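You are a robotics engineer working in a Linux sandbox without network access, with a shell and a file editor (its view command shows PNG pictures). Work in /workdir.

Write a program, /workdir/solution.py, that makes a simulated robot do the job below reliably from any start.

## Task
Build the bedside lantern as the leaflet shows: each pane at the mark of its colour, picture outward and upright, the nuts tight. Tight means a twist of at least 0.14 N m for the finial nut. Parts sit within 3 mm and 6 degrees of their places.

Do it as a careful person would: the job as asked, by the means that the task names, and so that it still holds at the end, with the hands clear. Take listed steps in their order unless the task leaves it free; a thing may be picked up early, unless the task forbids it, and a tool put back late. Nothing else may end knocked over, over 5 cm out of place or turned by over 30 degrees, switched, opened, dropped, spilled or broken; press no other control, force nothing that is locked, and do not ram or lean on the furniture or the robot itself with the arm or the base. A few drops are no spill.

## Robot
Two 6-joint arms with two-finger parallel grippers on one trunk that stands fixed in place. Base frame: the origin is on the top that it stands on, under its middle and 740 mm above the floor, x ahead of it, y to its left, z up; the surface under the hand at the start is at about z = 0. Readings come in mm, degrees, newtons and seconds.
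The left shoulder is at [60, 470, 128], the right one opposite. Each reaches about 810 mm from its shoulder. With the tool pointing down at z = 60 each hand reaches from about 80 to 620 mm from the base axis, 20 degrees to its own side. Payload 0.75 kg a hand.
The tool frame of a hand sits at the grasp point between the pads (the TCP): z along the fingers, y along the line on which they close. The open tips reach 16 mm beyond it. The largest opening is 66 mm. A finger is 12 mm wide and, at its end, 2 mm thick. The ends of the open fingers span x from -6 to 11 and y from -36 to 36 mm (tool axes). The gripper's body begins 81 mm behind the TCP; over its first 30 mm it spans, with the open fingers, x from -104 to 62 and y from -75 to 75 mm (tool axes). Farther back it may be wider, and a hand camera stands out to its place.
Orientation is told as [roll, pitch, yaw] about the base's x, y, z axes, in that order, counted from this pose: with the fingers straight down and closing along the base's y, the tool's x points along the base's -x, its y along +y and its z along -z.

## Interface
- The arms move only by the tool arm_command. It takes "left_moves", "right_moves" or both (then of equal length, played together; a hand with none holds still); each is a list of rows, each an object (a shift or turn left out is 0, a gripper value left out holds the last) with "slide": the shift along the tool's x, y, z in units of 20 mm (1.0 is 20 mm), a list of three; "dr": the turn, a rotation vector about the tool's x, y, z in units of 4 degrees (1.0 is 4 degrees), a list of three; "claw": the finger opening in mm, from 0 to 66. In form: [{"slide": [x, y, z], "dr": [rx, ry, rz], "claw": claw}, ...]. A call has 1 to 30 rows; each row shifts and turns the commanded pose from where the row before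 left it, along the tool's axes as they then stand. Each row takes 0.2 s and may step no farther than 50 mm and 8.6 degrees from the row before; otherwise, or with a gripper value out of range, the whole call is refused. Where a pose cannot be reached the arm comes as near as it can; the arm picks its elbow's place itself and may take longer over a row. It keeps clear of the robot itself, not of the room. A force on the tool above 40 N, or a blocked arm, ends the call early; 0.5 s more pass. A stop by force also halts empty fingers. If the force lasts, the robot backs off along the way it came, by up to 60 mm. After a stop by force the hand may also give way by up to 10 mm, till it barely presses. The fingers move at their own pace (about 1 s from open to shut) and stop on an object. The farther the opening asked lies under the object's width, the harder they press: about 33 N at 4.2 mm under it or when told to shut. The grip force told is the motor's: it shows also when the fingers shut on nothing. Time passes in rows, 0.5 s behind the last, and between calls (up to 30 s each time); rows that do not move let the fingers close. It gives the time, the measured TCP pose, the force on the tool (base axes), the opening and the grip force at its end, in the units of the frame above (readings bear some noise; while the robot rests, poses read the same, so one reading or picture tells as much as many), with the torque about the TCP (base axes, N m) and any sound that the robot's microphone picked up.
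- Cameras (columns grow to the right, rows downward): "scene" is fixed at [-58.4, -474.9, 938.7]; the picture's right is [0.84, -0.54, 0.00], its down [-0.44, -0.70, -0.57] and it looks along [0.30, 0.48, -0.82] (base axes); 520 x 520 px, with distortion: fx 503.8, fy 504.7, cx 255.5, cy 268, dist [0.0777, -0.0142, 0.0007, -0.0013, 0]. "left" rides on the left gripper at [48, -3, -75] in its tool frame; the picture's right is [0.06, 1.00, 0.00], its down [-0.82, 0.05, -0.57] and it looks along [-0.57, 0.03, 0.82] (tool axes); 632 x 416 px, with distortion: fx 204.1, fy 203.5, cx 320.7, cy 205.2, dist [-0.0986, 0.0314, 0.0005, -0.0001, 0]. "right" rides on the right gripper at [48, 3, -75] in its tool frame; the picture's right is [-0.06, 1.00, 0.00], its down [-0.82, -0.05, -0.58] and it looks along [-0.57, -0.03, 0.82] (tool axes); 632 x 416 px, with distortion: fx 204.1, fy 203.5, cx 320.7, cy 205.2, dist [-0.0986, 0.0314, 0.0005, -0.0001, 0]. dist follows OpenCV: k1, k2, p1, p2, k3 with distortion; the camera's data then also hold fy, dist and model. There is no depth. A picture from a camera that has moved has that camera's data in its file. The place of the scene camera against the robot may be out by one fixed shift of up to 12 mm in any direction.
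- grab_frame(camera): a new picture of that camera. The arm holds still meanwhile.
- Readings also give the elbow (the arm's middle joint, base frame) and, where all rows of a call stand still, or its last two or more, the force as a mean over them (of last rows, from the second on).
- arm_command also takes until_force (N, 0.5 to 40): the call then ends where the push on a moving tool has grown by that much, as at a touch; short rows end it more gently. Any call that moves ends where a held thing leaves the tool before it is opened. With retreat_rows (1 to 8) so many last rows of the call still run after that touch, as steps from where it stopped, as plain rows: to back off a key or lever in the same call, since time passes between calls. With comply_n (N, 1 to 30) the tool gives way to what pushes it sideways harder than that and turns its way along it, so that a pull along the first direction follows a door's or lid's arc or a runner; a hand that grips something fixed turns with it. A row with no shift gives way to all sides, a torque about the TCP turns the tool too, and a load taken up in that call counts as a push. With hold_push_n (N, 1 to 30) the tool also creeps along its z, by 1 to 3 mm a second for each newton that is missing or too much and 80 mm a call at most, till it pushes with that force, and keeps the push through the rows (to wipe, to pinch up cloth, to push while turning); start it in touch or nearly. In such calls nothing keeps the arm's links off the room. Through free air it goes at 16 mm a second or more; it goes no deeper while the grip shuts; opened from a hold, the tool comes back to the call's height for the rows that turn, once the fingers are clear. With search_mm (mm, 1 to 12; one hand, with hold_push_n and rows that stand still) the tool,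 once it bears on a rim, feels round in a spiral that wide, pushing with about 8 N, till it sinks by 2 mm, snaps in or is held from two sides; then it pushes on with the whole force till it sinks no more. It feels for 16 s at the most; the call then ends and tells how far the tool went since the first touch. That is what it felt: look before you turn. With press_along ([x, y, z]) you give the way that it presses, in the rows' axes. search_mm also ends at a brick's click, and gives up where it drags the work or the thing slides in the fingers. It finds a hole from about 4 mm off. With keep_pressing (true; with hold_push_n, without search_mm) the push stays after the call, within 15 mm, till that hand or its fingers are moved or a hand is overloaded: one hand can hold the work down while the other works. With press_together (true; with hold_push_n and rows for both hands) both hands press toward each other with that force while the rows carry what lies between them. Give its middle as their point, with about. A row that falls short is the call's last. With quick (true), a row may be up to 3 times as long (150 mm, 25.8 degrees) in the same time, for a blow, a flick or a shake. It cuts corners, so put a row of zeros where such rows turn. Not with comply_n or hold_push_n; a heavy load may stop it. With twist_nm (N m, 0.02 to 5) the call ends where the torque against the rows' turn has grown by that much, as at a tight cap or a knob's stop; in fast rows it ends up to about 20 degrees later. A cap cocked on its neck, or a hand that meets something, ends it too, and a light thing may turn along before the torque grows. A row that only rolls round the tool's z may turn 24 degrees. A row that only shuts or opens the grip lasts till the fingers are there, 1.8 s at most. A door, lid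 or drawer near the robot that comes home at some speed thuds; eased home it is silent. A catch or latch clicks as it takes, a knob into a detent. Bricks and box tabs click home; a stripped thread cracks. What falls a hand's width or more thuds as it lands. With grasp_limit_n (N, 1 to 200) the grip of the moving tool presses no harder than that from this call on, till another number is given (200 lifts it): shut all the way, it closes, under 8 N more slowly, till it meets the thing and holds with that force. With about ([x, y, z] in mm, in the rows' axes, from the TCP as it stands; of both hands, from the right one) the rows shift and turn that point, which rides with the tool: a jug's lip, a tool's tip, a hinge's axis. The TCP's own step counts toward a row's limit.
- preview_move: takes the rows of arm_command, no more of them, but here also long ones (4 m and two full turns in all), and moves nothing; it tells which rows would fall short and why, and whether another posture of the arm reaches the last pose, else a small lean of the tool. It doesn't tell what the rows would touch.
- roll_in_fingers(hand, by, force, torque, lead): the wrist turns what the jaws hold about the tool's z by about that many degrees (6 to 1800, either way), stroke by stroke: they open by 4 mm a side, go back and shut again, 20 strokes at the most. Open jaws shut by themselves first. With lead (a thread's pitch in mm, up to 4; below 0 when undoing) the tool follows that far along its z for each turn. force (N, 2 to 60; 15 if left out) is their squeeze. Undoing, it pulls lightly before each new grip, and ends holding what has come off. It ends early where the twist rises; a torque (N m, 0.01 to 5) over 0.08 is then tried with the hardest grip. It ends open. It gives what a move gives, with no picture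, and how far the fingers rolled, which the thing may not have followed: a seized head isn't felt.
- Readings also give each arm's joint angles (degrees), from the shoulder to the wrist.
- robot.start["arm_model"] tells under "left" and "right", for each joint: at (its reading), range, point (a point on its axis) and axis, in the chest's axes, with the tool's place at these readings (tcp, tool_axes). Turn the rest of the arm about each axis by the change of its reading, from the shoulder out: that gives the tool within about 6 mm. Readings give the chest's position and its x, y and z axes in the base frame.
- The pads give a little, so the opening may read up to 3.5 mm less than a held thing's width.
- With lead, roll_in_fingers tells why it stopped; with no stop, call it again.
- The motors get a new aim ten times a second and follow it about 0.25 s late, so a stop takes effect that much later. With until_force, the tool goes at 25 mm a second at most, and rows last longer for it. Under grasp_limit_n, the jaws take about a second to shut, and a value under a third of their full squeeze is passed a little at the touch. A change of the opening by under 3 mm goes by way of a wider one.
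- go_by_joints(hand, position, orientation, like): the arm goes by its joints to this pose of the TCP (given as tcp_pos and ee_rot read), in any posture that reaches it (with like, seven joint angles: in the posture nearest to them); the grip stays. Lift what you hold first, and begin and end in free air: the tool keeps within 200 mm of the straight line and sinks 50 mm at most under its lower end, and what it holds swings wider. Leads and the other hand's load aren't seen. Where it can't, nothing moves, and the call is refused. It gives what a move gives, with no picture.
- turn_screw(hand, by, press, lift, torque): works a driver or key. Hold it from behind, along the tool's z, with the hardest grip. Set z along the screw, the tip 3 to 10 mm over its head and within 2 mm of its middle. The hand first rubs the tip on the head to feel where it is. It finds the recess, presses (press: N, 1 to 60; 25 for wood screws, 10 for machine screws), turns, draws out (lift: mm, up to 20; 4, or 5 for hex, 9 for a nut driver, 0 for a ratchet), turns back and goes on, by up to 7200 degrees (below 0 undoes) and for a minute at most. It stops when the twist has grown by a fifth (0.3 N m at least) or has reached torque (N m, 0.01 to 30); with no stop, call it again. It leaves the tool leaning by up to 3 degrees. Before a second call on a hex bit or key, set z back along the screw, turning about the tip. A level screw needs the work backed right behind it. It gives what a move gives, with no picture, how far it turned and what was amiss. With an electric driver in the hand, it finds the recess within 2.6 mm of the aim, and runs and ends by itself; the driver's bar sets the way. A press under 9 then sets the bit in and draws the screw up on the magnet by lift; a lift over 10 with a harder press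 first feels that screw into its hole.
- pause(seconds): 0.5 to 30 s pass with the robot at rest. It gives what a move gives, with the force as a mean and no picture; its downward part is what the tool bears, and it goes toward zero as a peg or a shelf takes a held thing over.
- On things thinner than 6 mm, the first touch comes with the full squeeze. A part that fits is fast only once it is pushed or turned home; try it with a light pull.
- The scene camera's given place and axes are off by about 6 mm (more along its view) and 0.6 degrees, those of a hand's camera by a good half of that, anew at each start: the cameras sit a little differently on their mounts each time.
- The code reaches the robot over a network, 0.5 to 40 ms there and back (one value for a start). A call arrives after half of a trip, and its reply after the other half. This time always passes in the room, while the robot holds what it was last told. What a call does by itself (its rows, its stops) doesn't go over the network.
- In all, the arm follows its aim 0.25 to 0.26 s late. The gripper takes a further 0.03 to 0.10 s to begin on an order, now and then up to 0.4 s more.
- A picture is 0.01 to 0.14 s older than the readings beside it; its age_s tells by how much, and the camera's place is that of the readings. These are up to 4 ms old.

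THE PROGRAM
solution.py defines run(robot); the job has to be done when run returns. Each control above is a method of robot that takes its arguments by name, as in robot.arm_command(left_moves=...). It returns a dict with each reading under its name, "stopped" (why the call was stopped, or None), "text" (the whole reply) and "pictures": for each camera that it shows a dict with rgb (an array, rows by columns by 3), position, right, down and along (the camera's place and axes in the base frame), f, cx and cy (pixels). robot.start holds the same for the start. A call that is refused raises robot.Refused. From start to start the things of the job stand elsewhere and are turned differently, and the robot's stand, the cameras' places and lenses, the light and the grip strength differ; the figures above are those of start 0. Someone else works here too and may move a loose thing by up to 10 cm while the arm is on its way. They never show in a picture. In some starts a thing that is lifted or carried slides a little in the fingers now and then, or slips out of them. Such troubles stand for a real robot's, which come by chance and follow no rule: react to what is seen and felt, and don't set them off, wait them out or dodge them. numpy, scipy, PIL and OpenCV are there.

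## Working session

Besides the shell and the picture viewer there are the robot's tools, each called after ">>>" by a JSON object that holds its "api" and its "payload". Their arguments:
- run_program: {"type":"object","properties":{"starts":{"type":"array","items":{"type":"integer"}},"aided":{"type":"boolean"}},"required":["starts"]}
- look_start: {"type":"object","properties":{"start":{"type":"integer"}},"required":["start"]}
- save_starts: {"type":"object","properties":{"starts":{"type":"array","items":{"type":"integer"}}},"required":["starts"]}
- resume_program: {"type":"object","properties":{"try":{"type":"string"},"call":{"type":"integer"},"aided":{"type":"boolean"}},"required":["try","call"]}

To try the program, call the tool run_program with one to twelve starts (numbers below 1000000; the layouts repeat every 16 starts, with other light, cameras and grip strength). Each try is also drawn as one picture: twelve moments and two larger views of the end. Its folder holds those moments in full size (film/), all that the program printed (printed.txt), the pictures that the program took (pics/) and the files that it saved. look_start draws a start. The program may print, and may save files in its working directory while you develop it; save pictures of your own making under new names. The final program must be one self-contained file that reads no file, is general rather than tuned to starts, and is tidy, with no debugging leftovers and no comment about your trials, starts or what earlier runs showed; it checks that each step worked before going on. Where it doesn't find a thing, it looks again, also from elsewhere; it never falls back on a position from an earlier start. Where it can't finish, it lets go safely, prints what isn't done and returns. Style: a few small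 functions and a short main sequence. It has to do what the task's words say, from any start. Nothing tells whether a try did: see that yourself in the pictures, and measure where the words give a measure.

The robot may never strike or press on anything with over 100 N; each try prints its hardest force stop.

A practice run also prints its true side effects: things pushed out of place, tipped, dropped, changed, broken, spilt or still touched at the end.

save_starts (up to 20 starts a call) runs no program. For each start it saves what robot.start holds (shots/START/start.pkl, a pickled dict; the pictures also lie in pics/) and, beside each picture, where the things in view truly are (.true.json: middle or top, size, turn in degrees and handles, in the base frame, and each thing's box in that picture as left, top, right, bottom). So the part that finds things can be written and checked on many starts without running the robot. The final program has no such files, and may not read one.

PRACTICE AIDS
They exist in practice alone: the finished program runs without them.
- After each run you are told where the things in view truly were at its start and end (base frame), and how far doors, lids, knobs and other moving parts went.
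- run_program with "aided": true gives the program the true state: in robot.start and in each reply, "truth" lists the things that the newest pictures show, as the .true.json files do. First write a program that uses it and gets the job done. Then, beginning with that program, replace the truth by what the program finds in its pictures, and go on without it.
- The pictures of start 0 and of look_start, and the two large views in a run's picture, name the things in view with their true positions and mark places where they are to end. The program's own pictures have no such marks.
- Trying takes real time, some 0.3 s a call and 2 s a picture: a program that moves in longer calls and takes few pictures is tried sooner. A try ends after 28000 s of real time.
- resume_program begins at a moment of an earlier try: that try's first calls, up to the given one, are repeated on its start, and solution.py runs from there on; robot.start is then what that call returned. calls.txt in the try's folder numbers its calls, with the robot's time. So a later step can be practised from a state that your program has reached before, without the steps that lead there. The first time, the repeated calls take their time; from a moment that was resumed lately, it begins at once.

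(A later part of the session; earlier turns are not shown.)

```bash
cd /workdir; cat src/g_handle.py
```

```text
# ---------------------------------------------------------------- picking and placing

PUSH = 13


def holds(arm, thing):
    return abs(arm.gap + 1.2 - thing.grasp.width) < min(thing.grasp.width / 2, 4)


def check_hold(arm, thing, guided=False):
    """Measures from both hands how the thing sits in the fingers, where it may have slid or, unless guided, swung."""
    if not holds(arm, thing):
        raise Mishap(f"the {thing.name} is not between the fingers")
    photos, pad = [arm.photo(), arm.other.photo()], arm.tool.world @ pose(PAD)
    down, swing = unit(-pad[2, :3] * (1, 0, 1)), 6 * (thing.shape.radius > 40 and not guided)
    freedom = adjoint(inv(thing.world) @ pad) @ np.transpose([[*4 * down, 0, 0, 0], [0, 0, 0, *swing * Y]])

    def fit(slide, angle, cov):
        shares, frame = joint_fit(photos, thing, pad @ pose(slide * down, angle * Y) @ inv(pad) @ thing.world, cov)
        return sum(share - 0.35 for share in shares) - 0.002 * (slide + abs(angle)), frame

    found, frame = max((fit(slide, angle, spread(SNUG) + freedom @ freedom.T)
                        for slide in (0, 12, 24) if slide < thing.shape.radius / 2 for angle in {0, *leans(2.5 * swing)}), key=first)
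    if found > fit(0, 0, spread(SNUG))[0] + 0.15:
        thing.put(arm.tool, inv(arm.tool.world) @ frame, SNUG)
    thing.loosen(np.divide(SNUG, 2))
    look(photos[0], [thing])
    if thing.shape is PANE:  # its own hand sees it only edge on
        thing.loosen((0, swing / 6, 1, swing / 6, 0, 0))
    look(photos[1], [thing])


def take_hold(arm, thing, grasp, place):
    """Closes the fingers on the thing where it rests."""
    def hand(height):
        return shifted(thing.world @ grasp.tool, height * Z)

    thing.grasp = grasp
    thing.put(place.parent, place.local, (1, 1, 1, 0.7, 0.7, 1), place.depth)
    top = height_over_pads(thing.shape, thing.world, hand(0))
    arm.travel(hand(top + HOVER), grasp.opening)
    for height in (top + 20, top + 10, 8):
        if height != top + 10:
            photo = arm.photo()
            look(photo)
            if look(photo, [thing]).get(thing, 1) < 0.3:
                raise Mishap(f"the {thing.name} is not where it was")
        arm.slide(hand(height))
    for _ in range(4):
        arm.steer(pose(PAD), hand(0) @ pose(PAD), 1)
        if (height := arm.tool.world[2, 3] - hand(0)[2, 3]) < 1.2:
            break
        arm.shift(-height * Z)
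        if arm.force[2] > 11 or not arm.in_step:  # a fingertip has touched down
            arm.relax()
            break
    arm.grip(0)
    place.local = thing.local
    centred = unpose(inv(arm.tool.world) @ hand(0)) * (1, 0, 1, 0, 1, 0)
    thing.put(arm.tool, nudged(np.eye(4), centred) @ inv(grasp.tool), (0.8, 0.8, 0.8, 1, 1, 1))


def move_along(arm, thing, place, height):
    """Moves the held thing along its guides to a height over its place. Gives how far over that it stays."""
    arm.shift((height - place.offset(thing)[2]) * place.parent.world[:3, 2])
    return place.offset(thing)[2] - height


def draw_out(arm, thing, place, height=HOVER):
    """Lifts the held thing straight out of its guides."""
    arm.relax()
    while (rest := place.depth + height - place.offset(thing)[2]) > 6:
        if move_along(arm, thing, place, place.offset(thing)[2] + min(rest, 30)) < -22 or arm.reply["stopped"]:
            raise Mishap(f"the {thing.name} does not come free")


def watch(arm, thing, target, poses):
    """Brings the idle arm's camera to where it sees the held thing from the side, clear of the other arm's poses."""
    busy = [part for tool in poses for part in arm.other.body(arm.other.solve(tool), 66)]
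    across, best = heading(poses[0][:3, 1]), 30 if thing.shape is PANE else 70
    azimuths = (-45, -60, -30, -90, -120) if arm.side > 0 else (135, 120, 45, 60, 30, 90)
    azimuths = sorted(azimuths, key=lambda azimuth: abs(abs((azimuth - across + 90) % 180 - 90) - best) + 4 * azimuths.index(azimuth))
    for azimuth, distance, dip in itertools.product(azimuths, (220, 280, 340), (20, 35)):
        view = gaze(arm, target, azimuth, dip, distance)
        if (arm.reaches(view) and gap_among(arm.body(arm.solve(view), 66), busy) > 45
                and arm.clearance(arm.solve(view), 66) > 20 and arm.route(view, 66)):
            return arm.travel(view, 66)


def observe(arm, thing, place):
    """Looks from both hands at what stands around the thing's place."""
    parent = place.parent
    around = [part for part in arm.scene.things if part.parent is parent and norm(part.local[:2, 3] - place.local[:2, 3]) < 140]
    photos = [arm.photo(), arm.other.photo()]
    if parent.shape is BASE:
        parent.loosen((1, 1, 0.1, 0.1, 0.1, 0.5))
        if not any([track(photo, parent) for photo in photos]):
            raise Mishap("the base is not where it was")
    look(photos[0], around)
    look(photos[1], [*around, thing])


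def lower(arm, thing, place, goal, free_force):
    """Lowers the held thing step by step to a height over its place. Tells if it got there without resistance."""
    lag, wiggled = 0, False
    while (height := place.offset(thing)[2]) > goal + 1:
        lag += move_along(arm, thing, place, max(goal - 1, height - np.clip(height / 2, 3, 22)))
        if lag > 16 or (lag > 3 and arm.force[2] > free_force + 5) or arm.reply["stopped"]:
            if wiggled or height < 2.5 or not place.depth:
                return False
            arm.wiggle()
            lag, wiggled = lag - height + place.offset(thing)[2], True
    return True


def insert(arm, thing, place, aside):
    """One try to lower the held thing into its guides, aiming a little aside. Tells if it is home."""
    depth, free_force = place.depth, 5
    observe(arm, thing, place)
    check_hold(arm, thing)
    for height in (22, 14, 8):
        if place.offset(thing)[2] > depth + height:
            arm.slide(place.above(depth + height) @ inv(thing.local))
            free_force = max(free_force, arm.force[2])
    observe(arm, thing, place)
    for height in (3, -1.5):
        arm.steer(thing.local, place.above(depth, aside))
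        move_along(arm, thing, place, depth + height)
    for goal in [depth - step for step in (5, 16) if depth - step > 8] + [-10]:
        free = lower(arm, thing, place, goal, free_force)
        observe(arm, thing, place)
        check_hold(arm, thing, guided=place.offset(thing)[2] < depth / 2)
        if not free or tilt(inv(place.above(0)) @ thing.world) > 3:
            break
    offset = abs(place.offset(thing))
    return offset[2] < 2.8 and norm(offset[:2]) < (6 if depth > 100 else 4) if depth else offset[2] < 8


def feel_frame(arm, nut, seat):
    """Touches the top frame beside a rod with the held nut. Gives the joint angles at the touch."""
    beside = Place(seat.parent, shifted(seat.local, seat.local[:3, 3] * (-0.38, -0.05, -1) + FRAME_TOP * Z))
    observe(arm, nut, beside)
    arm.slide(beside.above(18) @ inv(nut.local))
    lower(arm, nut, beside, -10, 5)
    arm.press(PUSH)
    angles = arm.joints.angles
    draw_out(arm, nut, beside)
    return angles


def on_thread(arm, seat, touch):
    """Tells if the rod has entered the held nut, by how much higher the hand stands than at the touch of the frame."""
    arm.press(PUSH)
    rise = (arm.tool.world - arm.tool_at(touch))[:3, 3] @ seat.parent.world[:3, 2]
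    return abs(FRAME_TOP + rise - seat.local[2, 3]) < NUT_SINK / 2 + 0.2


def set_down(arm, thing, place):
    """Brings the held thing to rest at a place, and sees that it is home."""
    def hand(height):
        return place.above(height) @ inv(thing.local)

    depth, aside = place.depth, np.zeros(3)
    if place.parent.shape is BASE and place.local[2, 3] + depth + HOVER < ROD_TOP:
        arm.travel(arm.raised(hand(depth + HOVER), 110))
        observe(arm, thing, place)
    arm.travel(hand(depth + HOVER))
    if depth:
        poses = [hand(height) @ pose(turn=roll * Z) for height in (0, depth / 2, depth + HOVER)
                 for roll in range(0, 360, 45 if thing.shape is NUT else 360)]
        watch(arm.other, thing, place.above(depth + 15)[:3, 3], poses)
    for attempt in range(6):
        if attempt:
            aside = aside / 2 - place.offset(thing).clip(-0.6, 0.6) * (1, 1, 0)
            draw_out(arm, thing, place, 28)
        touch = feel_frame(arm, thing, place) if depth and thing.shape is NUT else None
        if insert(arm, thing, place, aside) and (touch is None or on_thread(arm, place, touch)):
            return
    raise Mishap(f"the {thing.name} does not go in")


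def release(arm, thing, place):
    """Lets go and draws the hand away."""
    arm.relax()
    arm.grip(thing.grasp.opening)
    if thing.parent is arm.tool:
        thing.put(place.parent, place.local, (0.5, 0.5, 1, 0.4, 0.4, 1.5), place.depth)
    start = arm.tool.world
    for height in (10, max(height_over_pads(thing.shape, thing.world, start), 0) + 30):
        arm.slide(shifted(start, height * Z))


def back_off(arm, thing, start, end):
    """After a mishap: puts the thing back, or else on a free spot, if it is still held, and frees the hand."""
    if thing.parent is arm.tool and holds(arm, thing):
        spots = sorted((easiest_hold(thing, arm, thing.grasp, spot) for spot in free_spots(thing)), key=first)
        for place in [start] + [spot for effort, spot in spots[:3] if effort < np.inf]:
            with contextlib.suppress(Mishap):
                draw_out(arm, thing, end if norm(end.offset(thing)[:2]) < 30 else start)
                start = place
                set_down(arm, thing, place)
                break
    release(arm, thing, start)


def bring(arms, base, thing, seat, stops=(), finish=None):
    """Mounts the thing on its seat, with new grips at stops as needed, and tries again after a mishap."""
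    failed = []
    for _ in range(8):
        loose = thing.parent is thing.scene.table
        if loose:
            locate(arms, thing)
        reached = seat.has(thing)
        arm, grasp, start, end, last = plan(arms, thing, seat, [*stops, *(free_spots(thing) if loose else ())], failed)
        try:
            arm.other.park()
            take_hold(arm, thing, grasp, start)
            if not reached:
                draw_out(arm, thing, start)
                check_hold(arm, thing)
                set_down(arm, thing, end)
            if last and finish:
                finish(arm, thing, end)
            release(arm, thing, end)
            if last:
                return
        except Mishap as mishap:
            print(f"Trying again: {mishap}.")
            failed.append((arm, grasp))
            back_off(arm, thing, start, end)
            locate(arms, base)
            if thing.parent is not thing.scene.table:
                locate(arms, thing)
    raise Failure(f"the {thing.name} could not be mounted")
```

```bash
cd /workdir; cat src/h_steps.py
```

```text
# ---------------------------------------------------------------- the steps of the leaflet

SIDES = [pose(turn=90 * k * Z) for k in range(4)]
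TIGHT, NUT_GRIP = 0.185, pose((1.3, 0, 10))
SLAB = Shape([box((-80, -80, 5), (80, 80, BASE_TOP))], spacing=10)


def work_site(arms, base):
    """The nearest place to which the base can slide so that it stands firm and an arm can turn each nut."""
    scene = base.scene

    def drawback(shift):
        rods = moved(shifted(base.world, shift), np.vstack(fourfold([(PITCH, PITCH, 0)])))
        reach = max(min(norm((rod - arm.root[:3, 3])[:2]) for arm in arms) for rod in rods)
        overhang = (abs(moved(inv(scene.board), rods)[:, :2]) - BOARD_SIZE / 2).max()
        aside = norm(rods.mean(0)[:2] - (225, 8))
        return 3 * max(reach - 512, 0) + 2.5 * max(overhang + 13, 0) + 0.4 * aside + 0.05 * norm(shift) + 8 * shift.any()

    def room(shift):
        others = [thing for thing in scene.things if base not in (thing, thing.parent) and thing.parent is not arms[0].tool
                  and thing.parent is not arms[1].tool]
        return min(gap_between(SLAB, shifted(base.world, shift), thing.shape, thing.world) for thing in others)

    shifts = [np.array([x, y, 0]) for x in range(-160, 161, 8) for y in range(-96, 97, 8)]
    return next(base.world[:3, 3] + shift for shift in sorted(shifts, key=drawback) if not shift.any()
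                or all(room(share * shift) > min(18, room(0 * shift) - 1 + 15 * share) for share in np.linspace(1, 0.1, 7)))


def slide_base(arm, candle, seat):
    """Slides the base toward the work site by the seated candle, as far as it goes easily."""
    base, ways = seat.parent, []
    site = work_site((arm, arm.other), base)
    while (way := (site - base.world[:3, 3]) * (1, 1, 0)) @ way > 6 ** 2 and norm(seat.offset(candle)[:2]) < 4:
        ways.append(norm(way))
        if len(ways) > 4 and ways[-5] - ways[-1] < 8:
            break
        arm.other.park()
        before, height = candle.world[:3, 3], seat.offset(candle)[2]
        level = height + (-1 if height > 1.5 else np.clip((arm.force[2] - 4) / 4, 0, 2))
        arm.slide(shifted(seat.above(0), unit(way) * min(norm(way), 12) + level * Z) @ inv(candle.local))
        base.local = shifted(base.local, (candle.world[:3, 3] - before) * (1, 1, 0))
        base.loosen((3, 3, 1, 1, 1, 2))
        look(arm.photo(), [base, candle])
    if ways and norm(seat.offset(candle)) > 2.5:
        draw_out(arm, candle, seat)
        set_down(arm, candle, seat)


def hover_around(arm, nut):
    """Keeps the open hand plumb around a nut on its rod, with the fingertips a little clear of the frame."""
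    base = nut.parent
    for _ in range(4):
        tool = inv(base.world) @ arm.tool.world
        pads, lean = (tool @ NUT_GRIP)[:3, 3], np.cross(tool[:3, 2], -Z) / RAD
        error = np.r_[nut.local[:2, 3], FRAME_TOP + 12] - pads
        if abs(error).max() < 2 and norm(lean) < 1:
            return
        arm.slide(base.world @ pose(pads + 0.8 * error, lean) @ pose(-pads) @ tool)


def new_stroke(arm, nut, seat, thread):
    """Lets go of a nut that has this much thread left, winds the wrist back and takes the nut again."""
    base = seat.parent
    arm.relax()
    arm.grip(36)
    nut.put(base, shifted(seat.local, (FRAME_TOP + max(thread, 0) - seat.local[2, 3]) * Z), np.divide(SNUG, 2))
    if moved(inv(base.world), arm.tool.world[:3, 3])[2] < FRAME_TOP + 19:
        arm.shift(4 * Z)
    arm.roll(-160)
    base.loosen((2, 2, 0.1, 0.1, 0.1, 1.5))
    if not any(track(hand.photo(), base) for hand in (arm, arm.other)):
        raise Mishap("the base is not where it was")
    hover_around(arm, nut)
    pads = arm.tool.world @ NUT_GRIP
    arm.steer(NUT_GRIP, shifted(pads, nut.world[:3, 3] - pads[:3, 3]), 0.8)
    arm.grip(0)
    if not holds(arm, nut):
        raise Mishap("the nut is not between the fingers")


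def tighten(arm, nut, seat):
    """Turns the nut down in strokes of the last joint, quickly at first, then feeling for its resistance.

    The hand bears down meanwhile, or else the nut would draw the lantern's corner up and the lantern would wander.
    """
    thread, twists = min(seat.offset(nut)[2] + seat.local[2, 3] - FRAME_TOP, 5.2), [0, 0, 0]
    arm.relax()
    for _ in range(12):
        arm.press(PUSH)
        extra = np.zeros(4)
        while arm.aim[5] < 159 and extra[-4:].mean() < TIGHT and sum(extra[-10:] > 0.14) < 8:
            step = min(320 if thread > 2.2 else 5 if extra[-3:].max() > 0.08 else 15, 160 - arm.aim[5])
            turned = arm.roll(arm.aim[5] + step)
            thread -= turned * step / 360 * THREAD
            if not turned or not holds(arm, nut) or moved(inv(seat.parent.world), arm.tool.world[:3, 3])[2] < FRAME_TOP + 17.5:
                break
            twists.append(arm.twist)
            extra = np.r_[extra, arm.twist - np.percentile(twists, 30)]
        else:
            if arm.aim[5] < 159 and thread < 1.5:
                nut.put(seat.parent, shifted(seat.local, (FRAME_TOP - seat.local[2, 3]) * Z), SNUG)
                return
        new_stroke(arm, nut, seat, thread)
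    raise Mishap("a nut turns without getting tight")


def farthest_first(arm, seats):
    return sorted(seats, key=lambda seat: -arm.range_to(seat.above(0)))


def mount_candle(arms, base, candle):
    bring(arms, base, candle, Place(base, pose(SOCKET * Z), BASE_TOP - SOCKET, plumb=True), finish=slide_base)


def mount_posts(arms, base, posts):
    rods = farthest_first(arms[0], [Place(base, side @ pose((PITCH, PITCH, SOCKET)), ROD_TOP - SOCKET) for side in SIDES])
    for index, post in enumerate(posts):
        bring(arms, base, post, rods[index], rods[index + 1:])


def mount_panes(arms, base, panes):
    panes = {Place(base, side @ pose((PITCH, 0, BASE_TOP)), FRAME_SEAT - BASE_TOP): pane for side, pane in zip(SIDES, panes)}
    slots = farthest_first(arms[0], panes)
    for index, slot in enumerate(slots):
        bring(arms, base, panes[slot], slot, [stop.turned(angle) for stop in slots[index + 1:] for angle in (0, 180)])


def mount_frame(arms, base, frame):
    bring(arms, base, frame, Place(base, pose(FRAME_SEAT * Z), ROD_TOP - FRAME_SEAT))


def mount_nuts(arms, base, nuts):
    rods = [Place(base, side @ pose((PITCH, PITCH, ROD_TOP - NUT_SINK)), NUT_SINK, plumb=True) for side in SIDES]
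    ledges = [Place(base, side @ pose((PITCH + 3, 0, FRAME_TOP + 1))) for side in SIDES]
    while rods:  # the rod that is hardest to reach first
        rod = max(rods, key=lambda rod: min(arm.range_to(rod.above(0)) for arm in arms))
        arm = min(arms, key=lambda arm: arm.range_to(rod.above(0)))
        nut = min((nut for nut in nuts if nut.parent is not base), key=lambda nut: arm.range_to(nut.world))
        bring(arms, base, nut, rod, ledges, tighten)
        rods.remove(rod)


def mount_roof(arms, base, roof):
    seat = Place(base, pose((FRAME_TOP - 6) * Z), 6)
    for _ in range(4):
        bring(arms, base, roof, seat)
        locate(arms, roof)
        if seat.has(roof):
            return
        print("Trying again: the roof is not seated.")
    raise Failure("the roof does not sit in the top frame")


def take_stock(arms):
    """Finds the base and, in the leaflet's order, the parts for each step."""
    scene = arms[0].scene
    base, photos = Node(scene, scene.table, pose((0, 0, -500)), shape=BASE, name="base"), []
    for _ in range(2):
        photos += survey(arms)
        if find_base(photos, base):
            break
    else:
        raise Failure("the base is not to be found")
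    posts, panes, frame = find_jig(photos, scene)
    roof, candle = find_loose(photos, scene, ROOF, "roof"), find_loose(photos, scene, CANDLE, "candle")
    nuts = [find_loose(photos, scene, NUT, "nut") for _ in SIDES]
    return base, (candle, posts, panes, frame, nuts, roof)


STEPS = {"candle": mount_candle, "posts": mount_posts, "panes": mount_panes, "top frame": mount_frame,
         "nuts": mount_nuts, "roof": mount_roof}


def wake(robot):
    """Both arms, raised clear of whatever may stand on the table."""
    scene = Scene()
    arms = [Arm(robot, scene, name) for name in ("left", "right")]
    for arm, other in (arms, arms[::-1]):
        arm.other = other
        arm.slide(arm.raised(arm.tool.world, max(0, 260 - arm.tool.world[2, 3])))
    return arms


def run(robot):
    arms, to_do = wake(robot), list(STEPS)
    try:
        base, parts = take_stock(arms)
        for (name, step), part in zip(STEPS.items(), parts):
            step(arms, base, part)
            to_do.remove(name)
        print("The lantern is built.")
    except (Failure, robot.Refused) as failure:
        print(f"Stopped: {failure}. Not done: {', '.join(to_do)}.")
    for arm in arms:
        with contextlib.suppress(Mishap, robot.Refused):
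            arm.park()
```

```bash
cd /workdir; cat src/b_shapes.py; cat src/e_look.py
```

```text
# ---------------------------------------------------------------- shapes

def box(low, high):
    return np.array(list(itertools.product(*zip(low, high))), float)


def circle(radius, height, corners=24, centre=(0, 0)):
    angles = (np.arange(corners) + 0.5) * 2 * math.pi / corners
    return np.c_[centre[0] + radius * np.cos(angles), centre[1] + radius * np.sin(angles), np.full(corners, height)]


def lathe(profile, corners=24, centre=(0, 0)):
    return np.vstack([circle(radius, height, corners, centre) for radius, height in profile])


def rectangle(low, high, height):
    return box((*low, height), (*high, height))[[0, 2, 6, 4]]


def fourfold(*parts):
    return [moved(pose(turn=90 * k * Z), part) for k in range(4) for part in parts]


class Shape:
    """Convex solids and loops drawn on their top faces, with sample points along all edges."""

    def __init__(self, solids, loops=(), spacing=3.0):
        self.solids, self.planes, edges = solids, [], []
        for corners in solids:
            hull = ConvexHull(corners)
            self.planes.append(np.unique(hull.equations.round(5), axis=0))
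            for i, neighbours in enumerate(hull.neighbors):
                for j in neighbours[neighbours > i]:
                    faces = hull.equations[[i, j], :3]
                    if faces[0] @ faces[1] < 0.9999:
                        edges.append((*corners[np.intersect1d(hull.simplices[i], hull.simplices[j])], *faces))
        edges += [(a, b, Z, Z) for loop in loops for a, b in zip(loop, np.roll(loop, 1, axis=0))]
        rows = []
        for a, b, one, other in edges:
            count = math.ceil(norm(b - a) / spacing)
            rows += [(a + (b - a) * (k + 0.5) / count, (b - a) / count, one, other) for k in range(count)]
        self.samples = np.array(rows)
        bend = (self.samples[:, 2] * self.samples[:, 3]).sum(1)
        self.sharp = (bend < 0.75) | (bend > 0.9999)
        corners = np.vstack(solids)
        self.middle = (corners.min(0) + corners.max(0)) / 2
        self.radius = norm(corners - self.middle, axis=1).max()
        points = np.vstack([corners, self.samples[:, 0]])
        self.points = points[np.unique((points / 5).round(), axis=0, return_index=True)[1]]

    def edges(self, eye):
        """Points and steps along the outline and the sharp edges that face an eye."""
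        front = ((eye - self.samples[:, :1]) * self.samples[:, 2:]).sum(2) > 0
        return self.samples[(front[:, 0] != front[:, 1]) | (front[:, 0] & self.sharp), :2]

    def hides(self, points, eye):
        hidden, rays = np.zeros(len(points), bool), unit(points - eye)
        if not np.any(norm(np.cross(self.middle - eye, rays), axis=1) < self.radius):
            return hidden
        for planes in self.planes:
            near = points @ planes[:, :3].T + planes[:, 3] + 0.2
            rate = planes[:, :3] @ eye + planes[:, 3] + 0.2 - near + 1e-9
            crossing = -near / rate
            hidden |= np.where(rate < 0, crossing, 0).max(1).clip(0) < np.where(rate > 0, crossing, 1).min(1).clip(None, 1)
        return hidden

    def distances(self, points):
        return np.min([(points @ planes[:, :3].T + planes[:, 3]).max(-1) for planes in self.planes], axis=0)


def gap_between(one, here, other, there):
    """A lower bound for the distance between two placed shapes; below zero where they overlap."""
    apart = norm(moved(here, one.middle) - moved(there, other.middle)) - one.radius - other.radius
    if apart > 50:
        return apart
    relative = inv(there) @ here
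    return min(other.distances(moved(relative, one.points)).min(), one.distances(moved(inv(relative), other.points)).min())


def gap_among(these, those):
    return min((gap_between(*one, *other) for one in these for other in those), default=np.inf)


BOARD_TOP, BASE_TOP, ROD_TOP, PITCH, SOCKET = 9, 22, 154, 55, 18
POST_HEIGHT, PANE_HEIGHT, FRAME_HEIGHT, NUT_SINK, THREAD = 120, 115, 8, 3.3, 0.87
FRAME_SEAT = SOCKET + POST_HEIGHT
FRAME_TOP = FRAME_SEAT + FRAME_HEIGHT
ROD = lathe([(2.1, BASE_TOP), (2.1, ROD_TOP)], 12, (PITCH, PITCH))
BASE = Shape([box((-80, -80, 0), (80, 80, BASE_TOP)), *fourfold(ROD)],
             fourfold(rectangle((64.9, -25.4), (74.9, 25.4), BASE_TOP)), 4)
POST = Shape([box((-11, -11, 0), (11, 11, POST_HEIGHT))],
             [circle(2.8, POST_HEIGHT, 12), *fourfold(rectangle((6.7, -2), (11, 2), POST_HEIGHT))])
PANE = Shape([box((-1.5, -48, 0), (1.5, 48, PANE_HEIGHT))])
FRAME = Shape([box((-75, -75, 0), (75, 75, FRAME_HEIGHT))],
              [rectangle((-34, -34), (34, 34), FRAME_HEIGHT), *fourfold(circle(2.8, FRAME_HEIGHT, 12, (PITCH, PITCH)))])
NUT = Shape([lathe([(9.8, 0), (9.8, 12.7), (2.2, 24)])], spacing=2)
CANDLE = Shape([lathe([(19, 0), (19, 38)]), lathe([(2, 38), (4.3, 45), (0.8, 58)], 12)])
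ROOF = Shape([box((-33, -33, 0), (33, 33, 6)), np.vstack([box((-40, -40, 6), (40, 40, 10)), rectangle((-4, -4), (4, 4), 28)]),
              lathe([(6, 28), (6, 43), (4.8, 44)], 12)])

FINGER = np.array([(8.8, 0.25, 16.5), (-1.15, -0.12, 15.5), (15.2, 17.5, -19), (-18.5, 4.74, -31)])


def fingers(gap):
    return [(FINGER + gap / 2 * Y) * (1, side, 1) for side in (1, -1)]


@functools.lru_cache(None)
def jaws(gap):
    finger = np.vstack([rectangle((-2, 0), (9.5, 2.5), 16.5), box((-27, 0, -68), (27, 24, -35))]) + gap / 2 * Y
    return Shape([finger, finger * (1, -1, 1)], spacing=6)


HOUSING = Shape([box((-31, -81, -100), (31, 81, -64)), box((27, -16, -97), (67, 16, -68)),
                 box((-110, -27, -139), (-36, 27, -80)), box((-36, -36, -228), (36, 36, -97))], spacing=12)
ARM_TUBE = Shape([box((-38, -38, -30), (38, 38, FOREARM - 30))], spacing=25)
BOARD_SIZE = np.array([340, 780])
BOARD = Shape([box((*-BOARD_SIZE / 2, 0), (*BOARD_SIZE / 2, BOARD_TOP - 2))], spacing=500)
LEAFLET = Shape([np.vstack([rectangle((200, -215), (400, 215), 0), rectangle((372, -215), (378, 215), 275)])], spacing=20)
TABLE = Shape([box((-400, -900, -100), (900, 900, -2)), box((830, -900, 0), (930, 900, 900))], spacing=500)
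MAST = Shape([lathe([(50, 0), (50, 40), (33, 100)], 12), np.vstack([circle(22, 100, 8), circle(35, 900, 8, (-290, 0))])], spacing=15)
ARM_FOOT = Shape([box((-105, -105, -128), (105, 105, -105)), lathe([(80, -128), (80, 30)], 8)], spacing=20)


# ---------------------------------------------------------------- looking

def look(photo, things=None):
    """Updates the estimate from a photo. Gives the share of edges found for each thing in view."""
    eye, scene = photo.eye[:3, 3], photo.arm.scene
    things = things or [thing for thing in scene.things if thing.parent not in scene.things and thing.shape.radius > 50]
    ranges = {thing: norm(thing.world[:3, 3] - eye) / thing.shape.radius for thing in things}
    with photo.recalled():
        found = {thing: scene.measure(photo, thing) for thing in sorted(things, key=ranges.get) if ranges[thing] < 28}
    return {thing: share for thing, share in found.items() if share is not None}


PLAY_OF_BASE = {0: np.zeros(6), 0.04: (3, 3, 0.5, 0.7, 0.7, 2), 0.08: (7, 7, 1, 1.5, 1.5, 4), 0.16: (15, 15, 1, 1.5, 1.5, 10)}


def track(photo, base):
    """Measures the base, which may have slid or tipped as far as a better fit makes up for. Tells if it is seen."""
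    scene, edges, best = base.scene, base.scene.visible_edges(photo, base, base.world), (0.5, np.zeros(6))
    with photo.recalled():
        frame, cov = inv(photo.eye) @ base.world, scene.relation(photo.arm.camera, base)[1]
        for handicap, slack in PLAY_OF_BASE.items():
            if len(edges) > 120 and best[0] + handicap < 0.87:
                best = max(best, (fit_edges(photo, frame, edges, cov + spread(slack))[2] - handicap, slack), key=first)
        base.loosen(best[1])
        return (scene.measure(photo, base, edges, 0.5) or 0) >= 0.5


def measure_mount(photo):
    """Finds the camera's place on the gripper from the outline of the open fingers."""
    shares = np.linspace(0.05, 0.95, 12)[:, None]
    edges = np.vstack([np.stack([finger[a] + shares * (finger[b] - finger[a]), 0 * shares + (finger[b] - finger[a]) / 12], 1)
                       for finger in fingers(photo.gap) for a, b in ((0, 2), (1, 3), (0, 1))])
    return photo.arm.scene.measure(photo, photo.arm.tool, edges, 0.6)


def gaze(arm, target, azimuth, dip, distance, roll=0):
    """The tool pose at which the camera sees the target in the free part of its picture."""
    turn = pointing((0, 0, 0), azimuth, 90 - dip)
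    eye = target - distance * turn[:3, 2]
    turn = turn @ pose(turn=roll * Z) @ pose(turn=10 * Y)
    return shifted(turn, eye - turn[:3, :3] @ arm.camera.local[:3, 3])


def best_fit(photo, thing, guesses, slack):
    """Fits the thing from each of several poses. Gives the largest share of edges found, and that fit's pose."""
    eye, fits = photo.eye, [(0, guesses[0])]
    for guess in guesses:
        edges = thing.scene.visible_edges(photo, thing, guess)
        if len(edges) >= 12:
            step, _, found = fit_edges(photo, inv(eye) @ guess, edges, spread(slack))
            fits.append((found, nudged(guess, step)))
    return max(fits, key=first)


# ---------------------------------------------------------------- finding things by their colours

CELL = 3
GRID = np.stack(np.meshgrid(np.arange(-60, 680, CELL), np.arange(-560, 640, CELL), 0, indexing="ij"), -1)[:, :, 0]
MARKS = ("green", "blue", "red", "yellow")
COLOURS = {  # hue, its tolerance, least saturation, least and greatest brightness against the surroundings
    "green": (112, 30, 0.25, 0.25, 9), "blue": (218, 25, 0.2, 0.25, 9), "red": (5, 12, 0.5, 0.6, 9),
    "yellow": (44, 10, 0.55, 0.7, 9), "wood": (16, 16, 0.22, 0.08, 0.85), "brass": (41, 9, 0.55, 0.15, 9)}

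POSTS_IN_JIG = [pose((-120, 140 + 66 * k, BOARD_TOP)) for k in range(4)]
PANES_IN_JIG = [pose((x, y, BOARD_TOP), -1.5 * Y) @ pose(turn=180 * Z) for x in (-20, 100) for y in (170, 305)]
FRAME_IN_JIG = pose((65, -205, 21))
RACKS = Shape([moved(place, box((-8, -45, 0), (8, 45, 16))) for place in PANES_IN_JIG]
              + [moved(FRAME_IN_JIG, box((-75, -75, -12), (75, 75, -6)))], spacing=20)
POST_PLACES = np.array([place[:3, 3] for place in POSTS_IN_JIG])

PATTERNS = {  # colour, height, weight, and the points where to look for it
    BASE: [(colour, BOARD_TOP + BASE_TOP, weight, moved(pose(turn=90 * k * Z), points)) for k, colour in enumerate(MARKS)
           for weight, points in ((0.25, box((68, -15, 0), (72, 15, 0))[::2]), (-0.25, [(45, 0, 0), (95, 0, 0)]))],
    BOARD: [("wood", 29, 0.5, circle(57, 0, 8, FRAME_IN_JIG[:2, 3])), ("wood", 29, -0.25, circle(12, 0, 4, FRAME_IN_JIG[:2, 3])),
            ("wood", 29, -0.25, circle(105, 0, 8, FRAME_IN_JIG[:2, 3])),
            ("wood", 110, 0.5, POST_PLACES), ("wood", 110, -0.5, POST_PLACES + 33 * Y)],
    ROOF: [("wood", 16, 0.6, circle(42, 0, 4)), ("wood", 16, -0.6, circle(62, 0, 8)), ("brass", 40, 0.5, circle(3, 0, 4))],
    CANDLE: [("white", 38, 2, circle(11, 0, 8)), ("white", 38, -2, circle(34, 0, 12))],
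    FRAME: [("wood", 20, 1, circle(57, 0, 8)), ("wood", 20, -0.5, circle(12, 0, 4)), ("wood", 20, -0.5, circle(105, 0, 8))],
    POST: [("wood", height, weight, circle(radius, 0, 4)) for height in (60, 110) for weight, radius in ((0.5, 4), (-0.5, 30))],
    NUT: [("brass", 15, 1, circle(4, 0, 4)), ("brass", 15, -1, circle(24, 0, 8))],
    "lying post": [("wood", 24, 1, [(x, 0, 0) for x in range(-48, 49, 16)]), ("wood", 24, -0.6, box((-40, -30, 0), (40, 30, 0))),
                   ("wood", 24, -0.4, [(-78, 0, 0), (78, 0, 0)])],
}
PATTERN_YAWS = {BASE: range(0, 360, 6), BOARD: range(-10, 11, 2), ROOF: range(0, 90, 10), FRAME: range(0, 90, 6),
                "lying post": range(0, 180, 6)}


def coloured(photo, colour):
    """How much each pixel has of this colour."""
    hue, saturation, value = cv2.split(cv2.cvtColor(photo.rgb.astype(np.float32), cv2.COLOR_RGB2HSV))
    value = value / np.percentile(value[photo.free > 0], 80)
    if colour == "white":
        return np.float32(value * (1 - saturation)).clip(0.5)
    middle, tolerance, least, darkest, brightest = COLOURS[colour]
    return np.float32((abs((hue - middle + 180) % 360 - 180) < tolerance) & (saturation > least)
                      & (darkest < value) & (value < brightest))


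def plan_view(photos, colour, height):
    """For each cell of the grid, how much of this colour the photos show at this height over it."""
    total, views = 0.03 * (colour == "white"), 0.05
    for photo in photos:
        points = moved(inv(photo.eye), GRID + height * Z)
        weight = photo.shows(points) * np.minimum(1, (380 / norm(points, axis=-1)) ** 3)
        total += weight * cv2.remap(coloured(photo, colour), np.float32(photo.pixels(points)), None, cv2.INTER_LINEAR)
        views += weight
    view = np.float32(total / views)
    return cv2.GaussianBlur(cv2.dilate(view, np.ones((3, 3))) if colour in MARKS else view, (0, 0), 0.8)


def spot(photos, shape, penalty=0, level=0):
    """The score and the pose on the table, or at a level over it, at which a shape's pattern of colours fits best."""
    keys = {(colour, height) for colour, height, _, _ in PATTERNS[shape]}
    views = {(colour, height): plan_view(photos, colour, height + level) for colour, height in keys}
    options = []
    for yaw in PATTERN_YAWS.get(shape, [0]):
        score = sum(weight / len(points) * np.roll(views[colour, height], -cells, (0, 1))
                    for colour, height, weight, points in PATTERNS[shape]
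                    for cells in (moved(pose(turn=yaw * Z), points)[:, :2] / CELL).round().astype(int)) - penalty
        cell = np.unravel_index(score.argmax(), score.shape)
        options.append((score[cell], pose(GRID[cell] + level * Z, yaw * Z)))
    return max(options, key=first)


def taken(scene, sought=None, height=20):
    """The cells of the grid on which other things stand."""
    placed = [(thing.shape, thing.world) for thing in scene.things if sought not in (thing, thing.parent)] + scene.fixtures
    return sum(shape.distances(moved(inv(place), GRID + height * Z)) < (14 if shape is NUT else 10) for shape, place in placed) > 0


def on_floor(scene, place):
    return shifted(place, scene.floor(place[:3, 3]) * Z)


# ---------------------------------------------------------------- taking stock

SURVEY = (  # for the right arm: the point looked at, azimuth, dip, distance and roll
    (280, 20, 65, 50, 380, 0), (280, 20, 90, 45, 380, 60), (280, 20, 45, 48, 380, 80), (280, 10, 42, 55, 380, 0),
    (280, 20, 65, 42, 400, -70), (280, 20, 95, 50, 380, -50), (280, -40, 65, 65, 330, 0), (140, -60, 100, 65, 340, 0),
    (420, -230, 30, 65, 330, 0), (430, -400, 5, 65, 330, 0), (250, -330, 40, 85, 320, 0))
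PANE_HUES = {"green": 90, "blue": 200, "red": 22, "yellow": 47}


def survey(arms):
    """Photos of the whole table from both hands."""
    photos = []
    for arm in arms:
        arm.other.park()
        for x, y, azimuth, dip, distance, roll in SURVEY:
            with contextlib.suppress(Mishap):
                arm.travel(gaze(arm, (x, -arm.side * y, 20), -arm.side * azimuth, dip, distance, -arm.side * roll), 66)
                photos.append(arm.photo())
                measure_mount(photos[-1])
    return photos


def find_base(photos, base):
    """Finds the base by its four marks, and ties each photo that shows it well to it."""
    sightings = sorted(((*spot([photo], BASE), photo) for photo in photos), key=first, reverse=True)
    base.put(base.scene.table, shifted(sightings[0][1], BOARD_TOP * Z), (40, 40, 3, 2, 2, 10))
    tied = 0
    for _, rough, photo in sightings[:16]:
        found, frame = best_fit(photo, base, [shifted(rough, BOARD_TOP * Z)], (6, 6, 12, 3, 3, 3))
        if found > 0.65:
            base.scene.hint(photo, base, frame, (2, 2, 3, 1, 1, 1))
            look(photo)
            tied += 1
    return tied >= 2


def pane_hue(photos, pane):
    """The usual hue along the border of a pane's face."""
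    face = np.array([(0, y, z) for y in (-38, 38) for z in range(35, 110, 10)] + [(0, y, 105) for y in range(-30, 31, 10)])
    pixels = []
    for photo in photos:
        points, eye = moved(pane.world, face), photo.eye
        for other in pane.scene.things:
            if other is not pane:
                points = points[~other.shape.hides(moved(inv(other.world), points), moved(inv(other.world), eye[:3, 3]))]
        points = moved(inv(eye), points)
        columns, rows = photo.pixels(points[photo.shows(points)]).round().astype(int).T
        pixels += list(photo.rgb[rows, columns])
    return np.median((cv2.cvtColor(np.float32([pixels]), cv2.COLOR_RGB2HSV)[0, :, 0] + 40) % 360) - 40


def find_jig(photos, scene):
    """Finds the board on which the posts, the panes and the top frame stand ready, and tells the panes apart."""
    score, board = spot(photos, BOARD)
    if score < 0.4:
        raise Failure("the posts and the top frame are not to be seen")
    jig = Node(scene, scene.table, board, (4, 4, 0.3, 0.05, 0.05, 1))
    posts = [Node(scene, jig, place, (1, 1, 0.3, 0.3, 0.3, 1), POST, "post") for place in POSTS_IN_JIG]
    panes = [Node(scene, jig, place, (1, 1, 0.3, 0.3, 1, 1), PANE, "pane") for place in PANES_IN_JIG]
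    frame = Node(scene, jig, FRAME_IN_JIG, (1, 1, 0.3, 0.3, 0.3, 1), FRAME, "top frame")
    for part in posts + panes:
        part.depth = 16
    for photo in photos:
        look(photo)
    scene.board = jig.world
    scene.fixtures += [(shape, jig.world) for shape in (BOARD, RACKS, LEAFLET)]
    hues = {pane: pane_hue(photos, pane) for pane in panes}
    panes = min(itertools.permutations(panes),
                key=lambda order: sum((hues[pane] - PANE_HUES[colour]) ** 2 for pane, colour in zip(order, MARKS)))
    for pane, colour in zip(panes, MARKS):
        pane.name = colour + " pane"
    return posts, panes, frame


def find_loose(photos, scene, shape, name):
    return Node(scene, scene.table, on_floor(scene, spot(photos, shape, taken(scene))[1]), ASKEW, shape, name)


def photos_of(arm, target, distance):
    """Photos of a point from up to three sides."""
    outward, photos = heading(target - arm.root[:3, 3]), []
    for turn in (-50, 50, 0):
        for share, back, dip in itertools.product((1, 0.5), (0, 50, 120), (50, 65, 35, 80) if turn else (70, 55, 40, 85)):
            view = gaze(arm, target, outward + turn * share, dip, distance + back)
            if arm.reaches(view) and arm.clearance(arm.solve(view), 66, alone=True) > 20:
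                arm.travel(view, 66)
                photos.append(arm.photo())
                break
    return photos


def joint_fit(photos, thing, frame, cov):
    """Fits the thing to several photos at once. Gives the share of edges found in each that shows it, and the pose."""
    for scale in (1, 0.6, 0.3):
        views = [(photo, inv(photo.eye) @ frame, thing.scene.visible_edges(photo, thing, frame)) for photo in photos]
        views = [view for view in views if len(view[2]) >= 12]
        if views:
            frame = nudged(frame, coarse_step(views, cov * scale ** 2))
    return [best_fit(view[0], thing, [frame], (0.6, 0.6, 0.6, 0.3, 0.3, 0.3))[0] for view in views], frame


def lying(height, lean, middle):
    return [pose(height * Z, yaw * Z) @ pose(turn=lean * Y) @ pose(-middle * Z) for yaw in range(0, 360, 20)]


SNUG, LEVEL, ASKEW = (0.6, 0.6, 0.6, 0.5, 0.5, 0.5), (3, 3, 3, 0.3, 0.3, 6), (5, 5, 5, 7, 7, 6)
TURNED = [pose(turn=yaw * Z) for yaw in range(0, 90, 15)]
STANDING = {CANDLE: [pose()], NUT: [pose()], ROOF: TURNED, FRAME: TURNED, POST: TURNED}
FALLEN = {CANDLE: lying(19, 90, 20), NUT: lying(10, 116, 9), POST: lying(11, 90, 60)}


def fit_at(photos, thing, guess):
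    """Tries the ways in which the thing may stand or lie at this place. Gives the best one's score, pose and slack."""
    shape, fits = thing.shape, []
    ground = pose((*moved(guess, shape.middle)[:2], moved(guess, shape.points)[:, 2].min()))
    standing = [ground @ attitude for attitude in STANDING.get(shape, ())]
    fallen = [ground @ attitude for attitude in FALLEN.get(shape, ())]
    others = [(other.shape, other.world) for other in thing.scene.things if other.shape is shape and other is not thing]
    for frames, slack, bonus in (([guess, *standing, *fallen], ASKEW, 0), (standing, LEVEL, 0.07)):
        for shares, frame in (joint_fit(photos, thing, frame, spread(slack)) for frame in frames):
            possible = len(shares) > 1 and gap_among([(shape, frame)], others) > -3
            fits.append((np.mean(shares) + bonus if possible else 0, frame, slack))
    return max(fits, key=first)


def whereabouts(photos, thing, barred):
    """Poses at which the photos suggest that a thing has got to: on the table or, for a nut, on the top frame."""
    scene = thing.scene
    patterns = [POST, "lying post"] if thing.shape is POST else [thing.shape] if thing.shape in PATTERNS else []
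    places = [on_floor(scene, spot(photos, pattern, barred | taken(scene, thing))[1]) for pattern in patterns]
    for frame in (other.world for other in scene.things if other.shape is FRAME and thing.shape is NUT):
        level = frame[2, 3] + FRAME_HEIGHT
        beyond = FRAME.distances(moved(inv(frame), GRID + level * Z)) > 2
        score, place = spot(photos, NUT, barred | beyond | taken(scene, thing, level + 12), level - BOARD_TOP / 2)
        places += [shifted(place, BOARD_TOP / 2 * Z)] * int(score > 0.3)
    return places


def inspect(arms, thing):
    """Looks closely at the thing's supposed place and around it, and finds how it stands or lies. Tells if it is there."""
    scene, middle = thing.scene, moved(thing.world, thing.shape.middle)
    arm = min(arms, key=lambda arm: arm.range_to(pose(middle)))
    photos = photos_of(arm, middle, 150 + thing.shape.radius)
    for photo in photos if thing.parent.shape is BASE else ():
        track(photo, thing.parent)
    found, frame, slack = fit_at(photos, thing, thing.world)
    for place in whereabouts(photos, thing, norm((GRID - middle)[..., :2], axis=-1) > 130) if found < 0.85 else ():
        spotted = fit_at(photos, thing, place)
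        if spotted[0] > found + 0.07:
            found, frame, slack = spotted
    if found < 0.52:
        return False
    if norm(frame[:3, 3] - thing.world[:3, 3]) > 7:
        thing.parent, thing.depth = scene.table, 0
    thing.put(thing.parent, inv(thing.parent.world) @ frame, np.divide(slack, 3), thing.depth)
    for photo in photos:
        look(photo, [thing])
    return True


def locate(arms, thing):
    """Finds the thing where it is supposed to be or, failing that, anywhere on the table."""
    if inspect(arms, thing):
        return
    photos, barred = survey(arms), np.zeros(GRID.shape[:2], bool)
    for _ in range(3):
        for place in whereabouts(photos, thing, barred):
            thing.put(thing.scene.table, place, ASKEW)
            if inspect(arms, thing):
                return
            barred |= norm((GRID - place[:3, 3])[..., :2], axis=-1) < 30
    raise Failure(f"the {thing.name} is not to be found")
```

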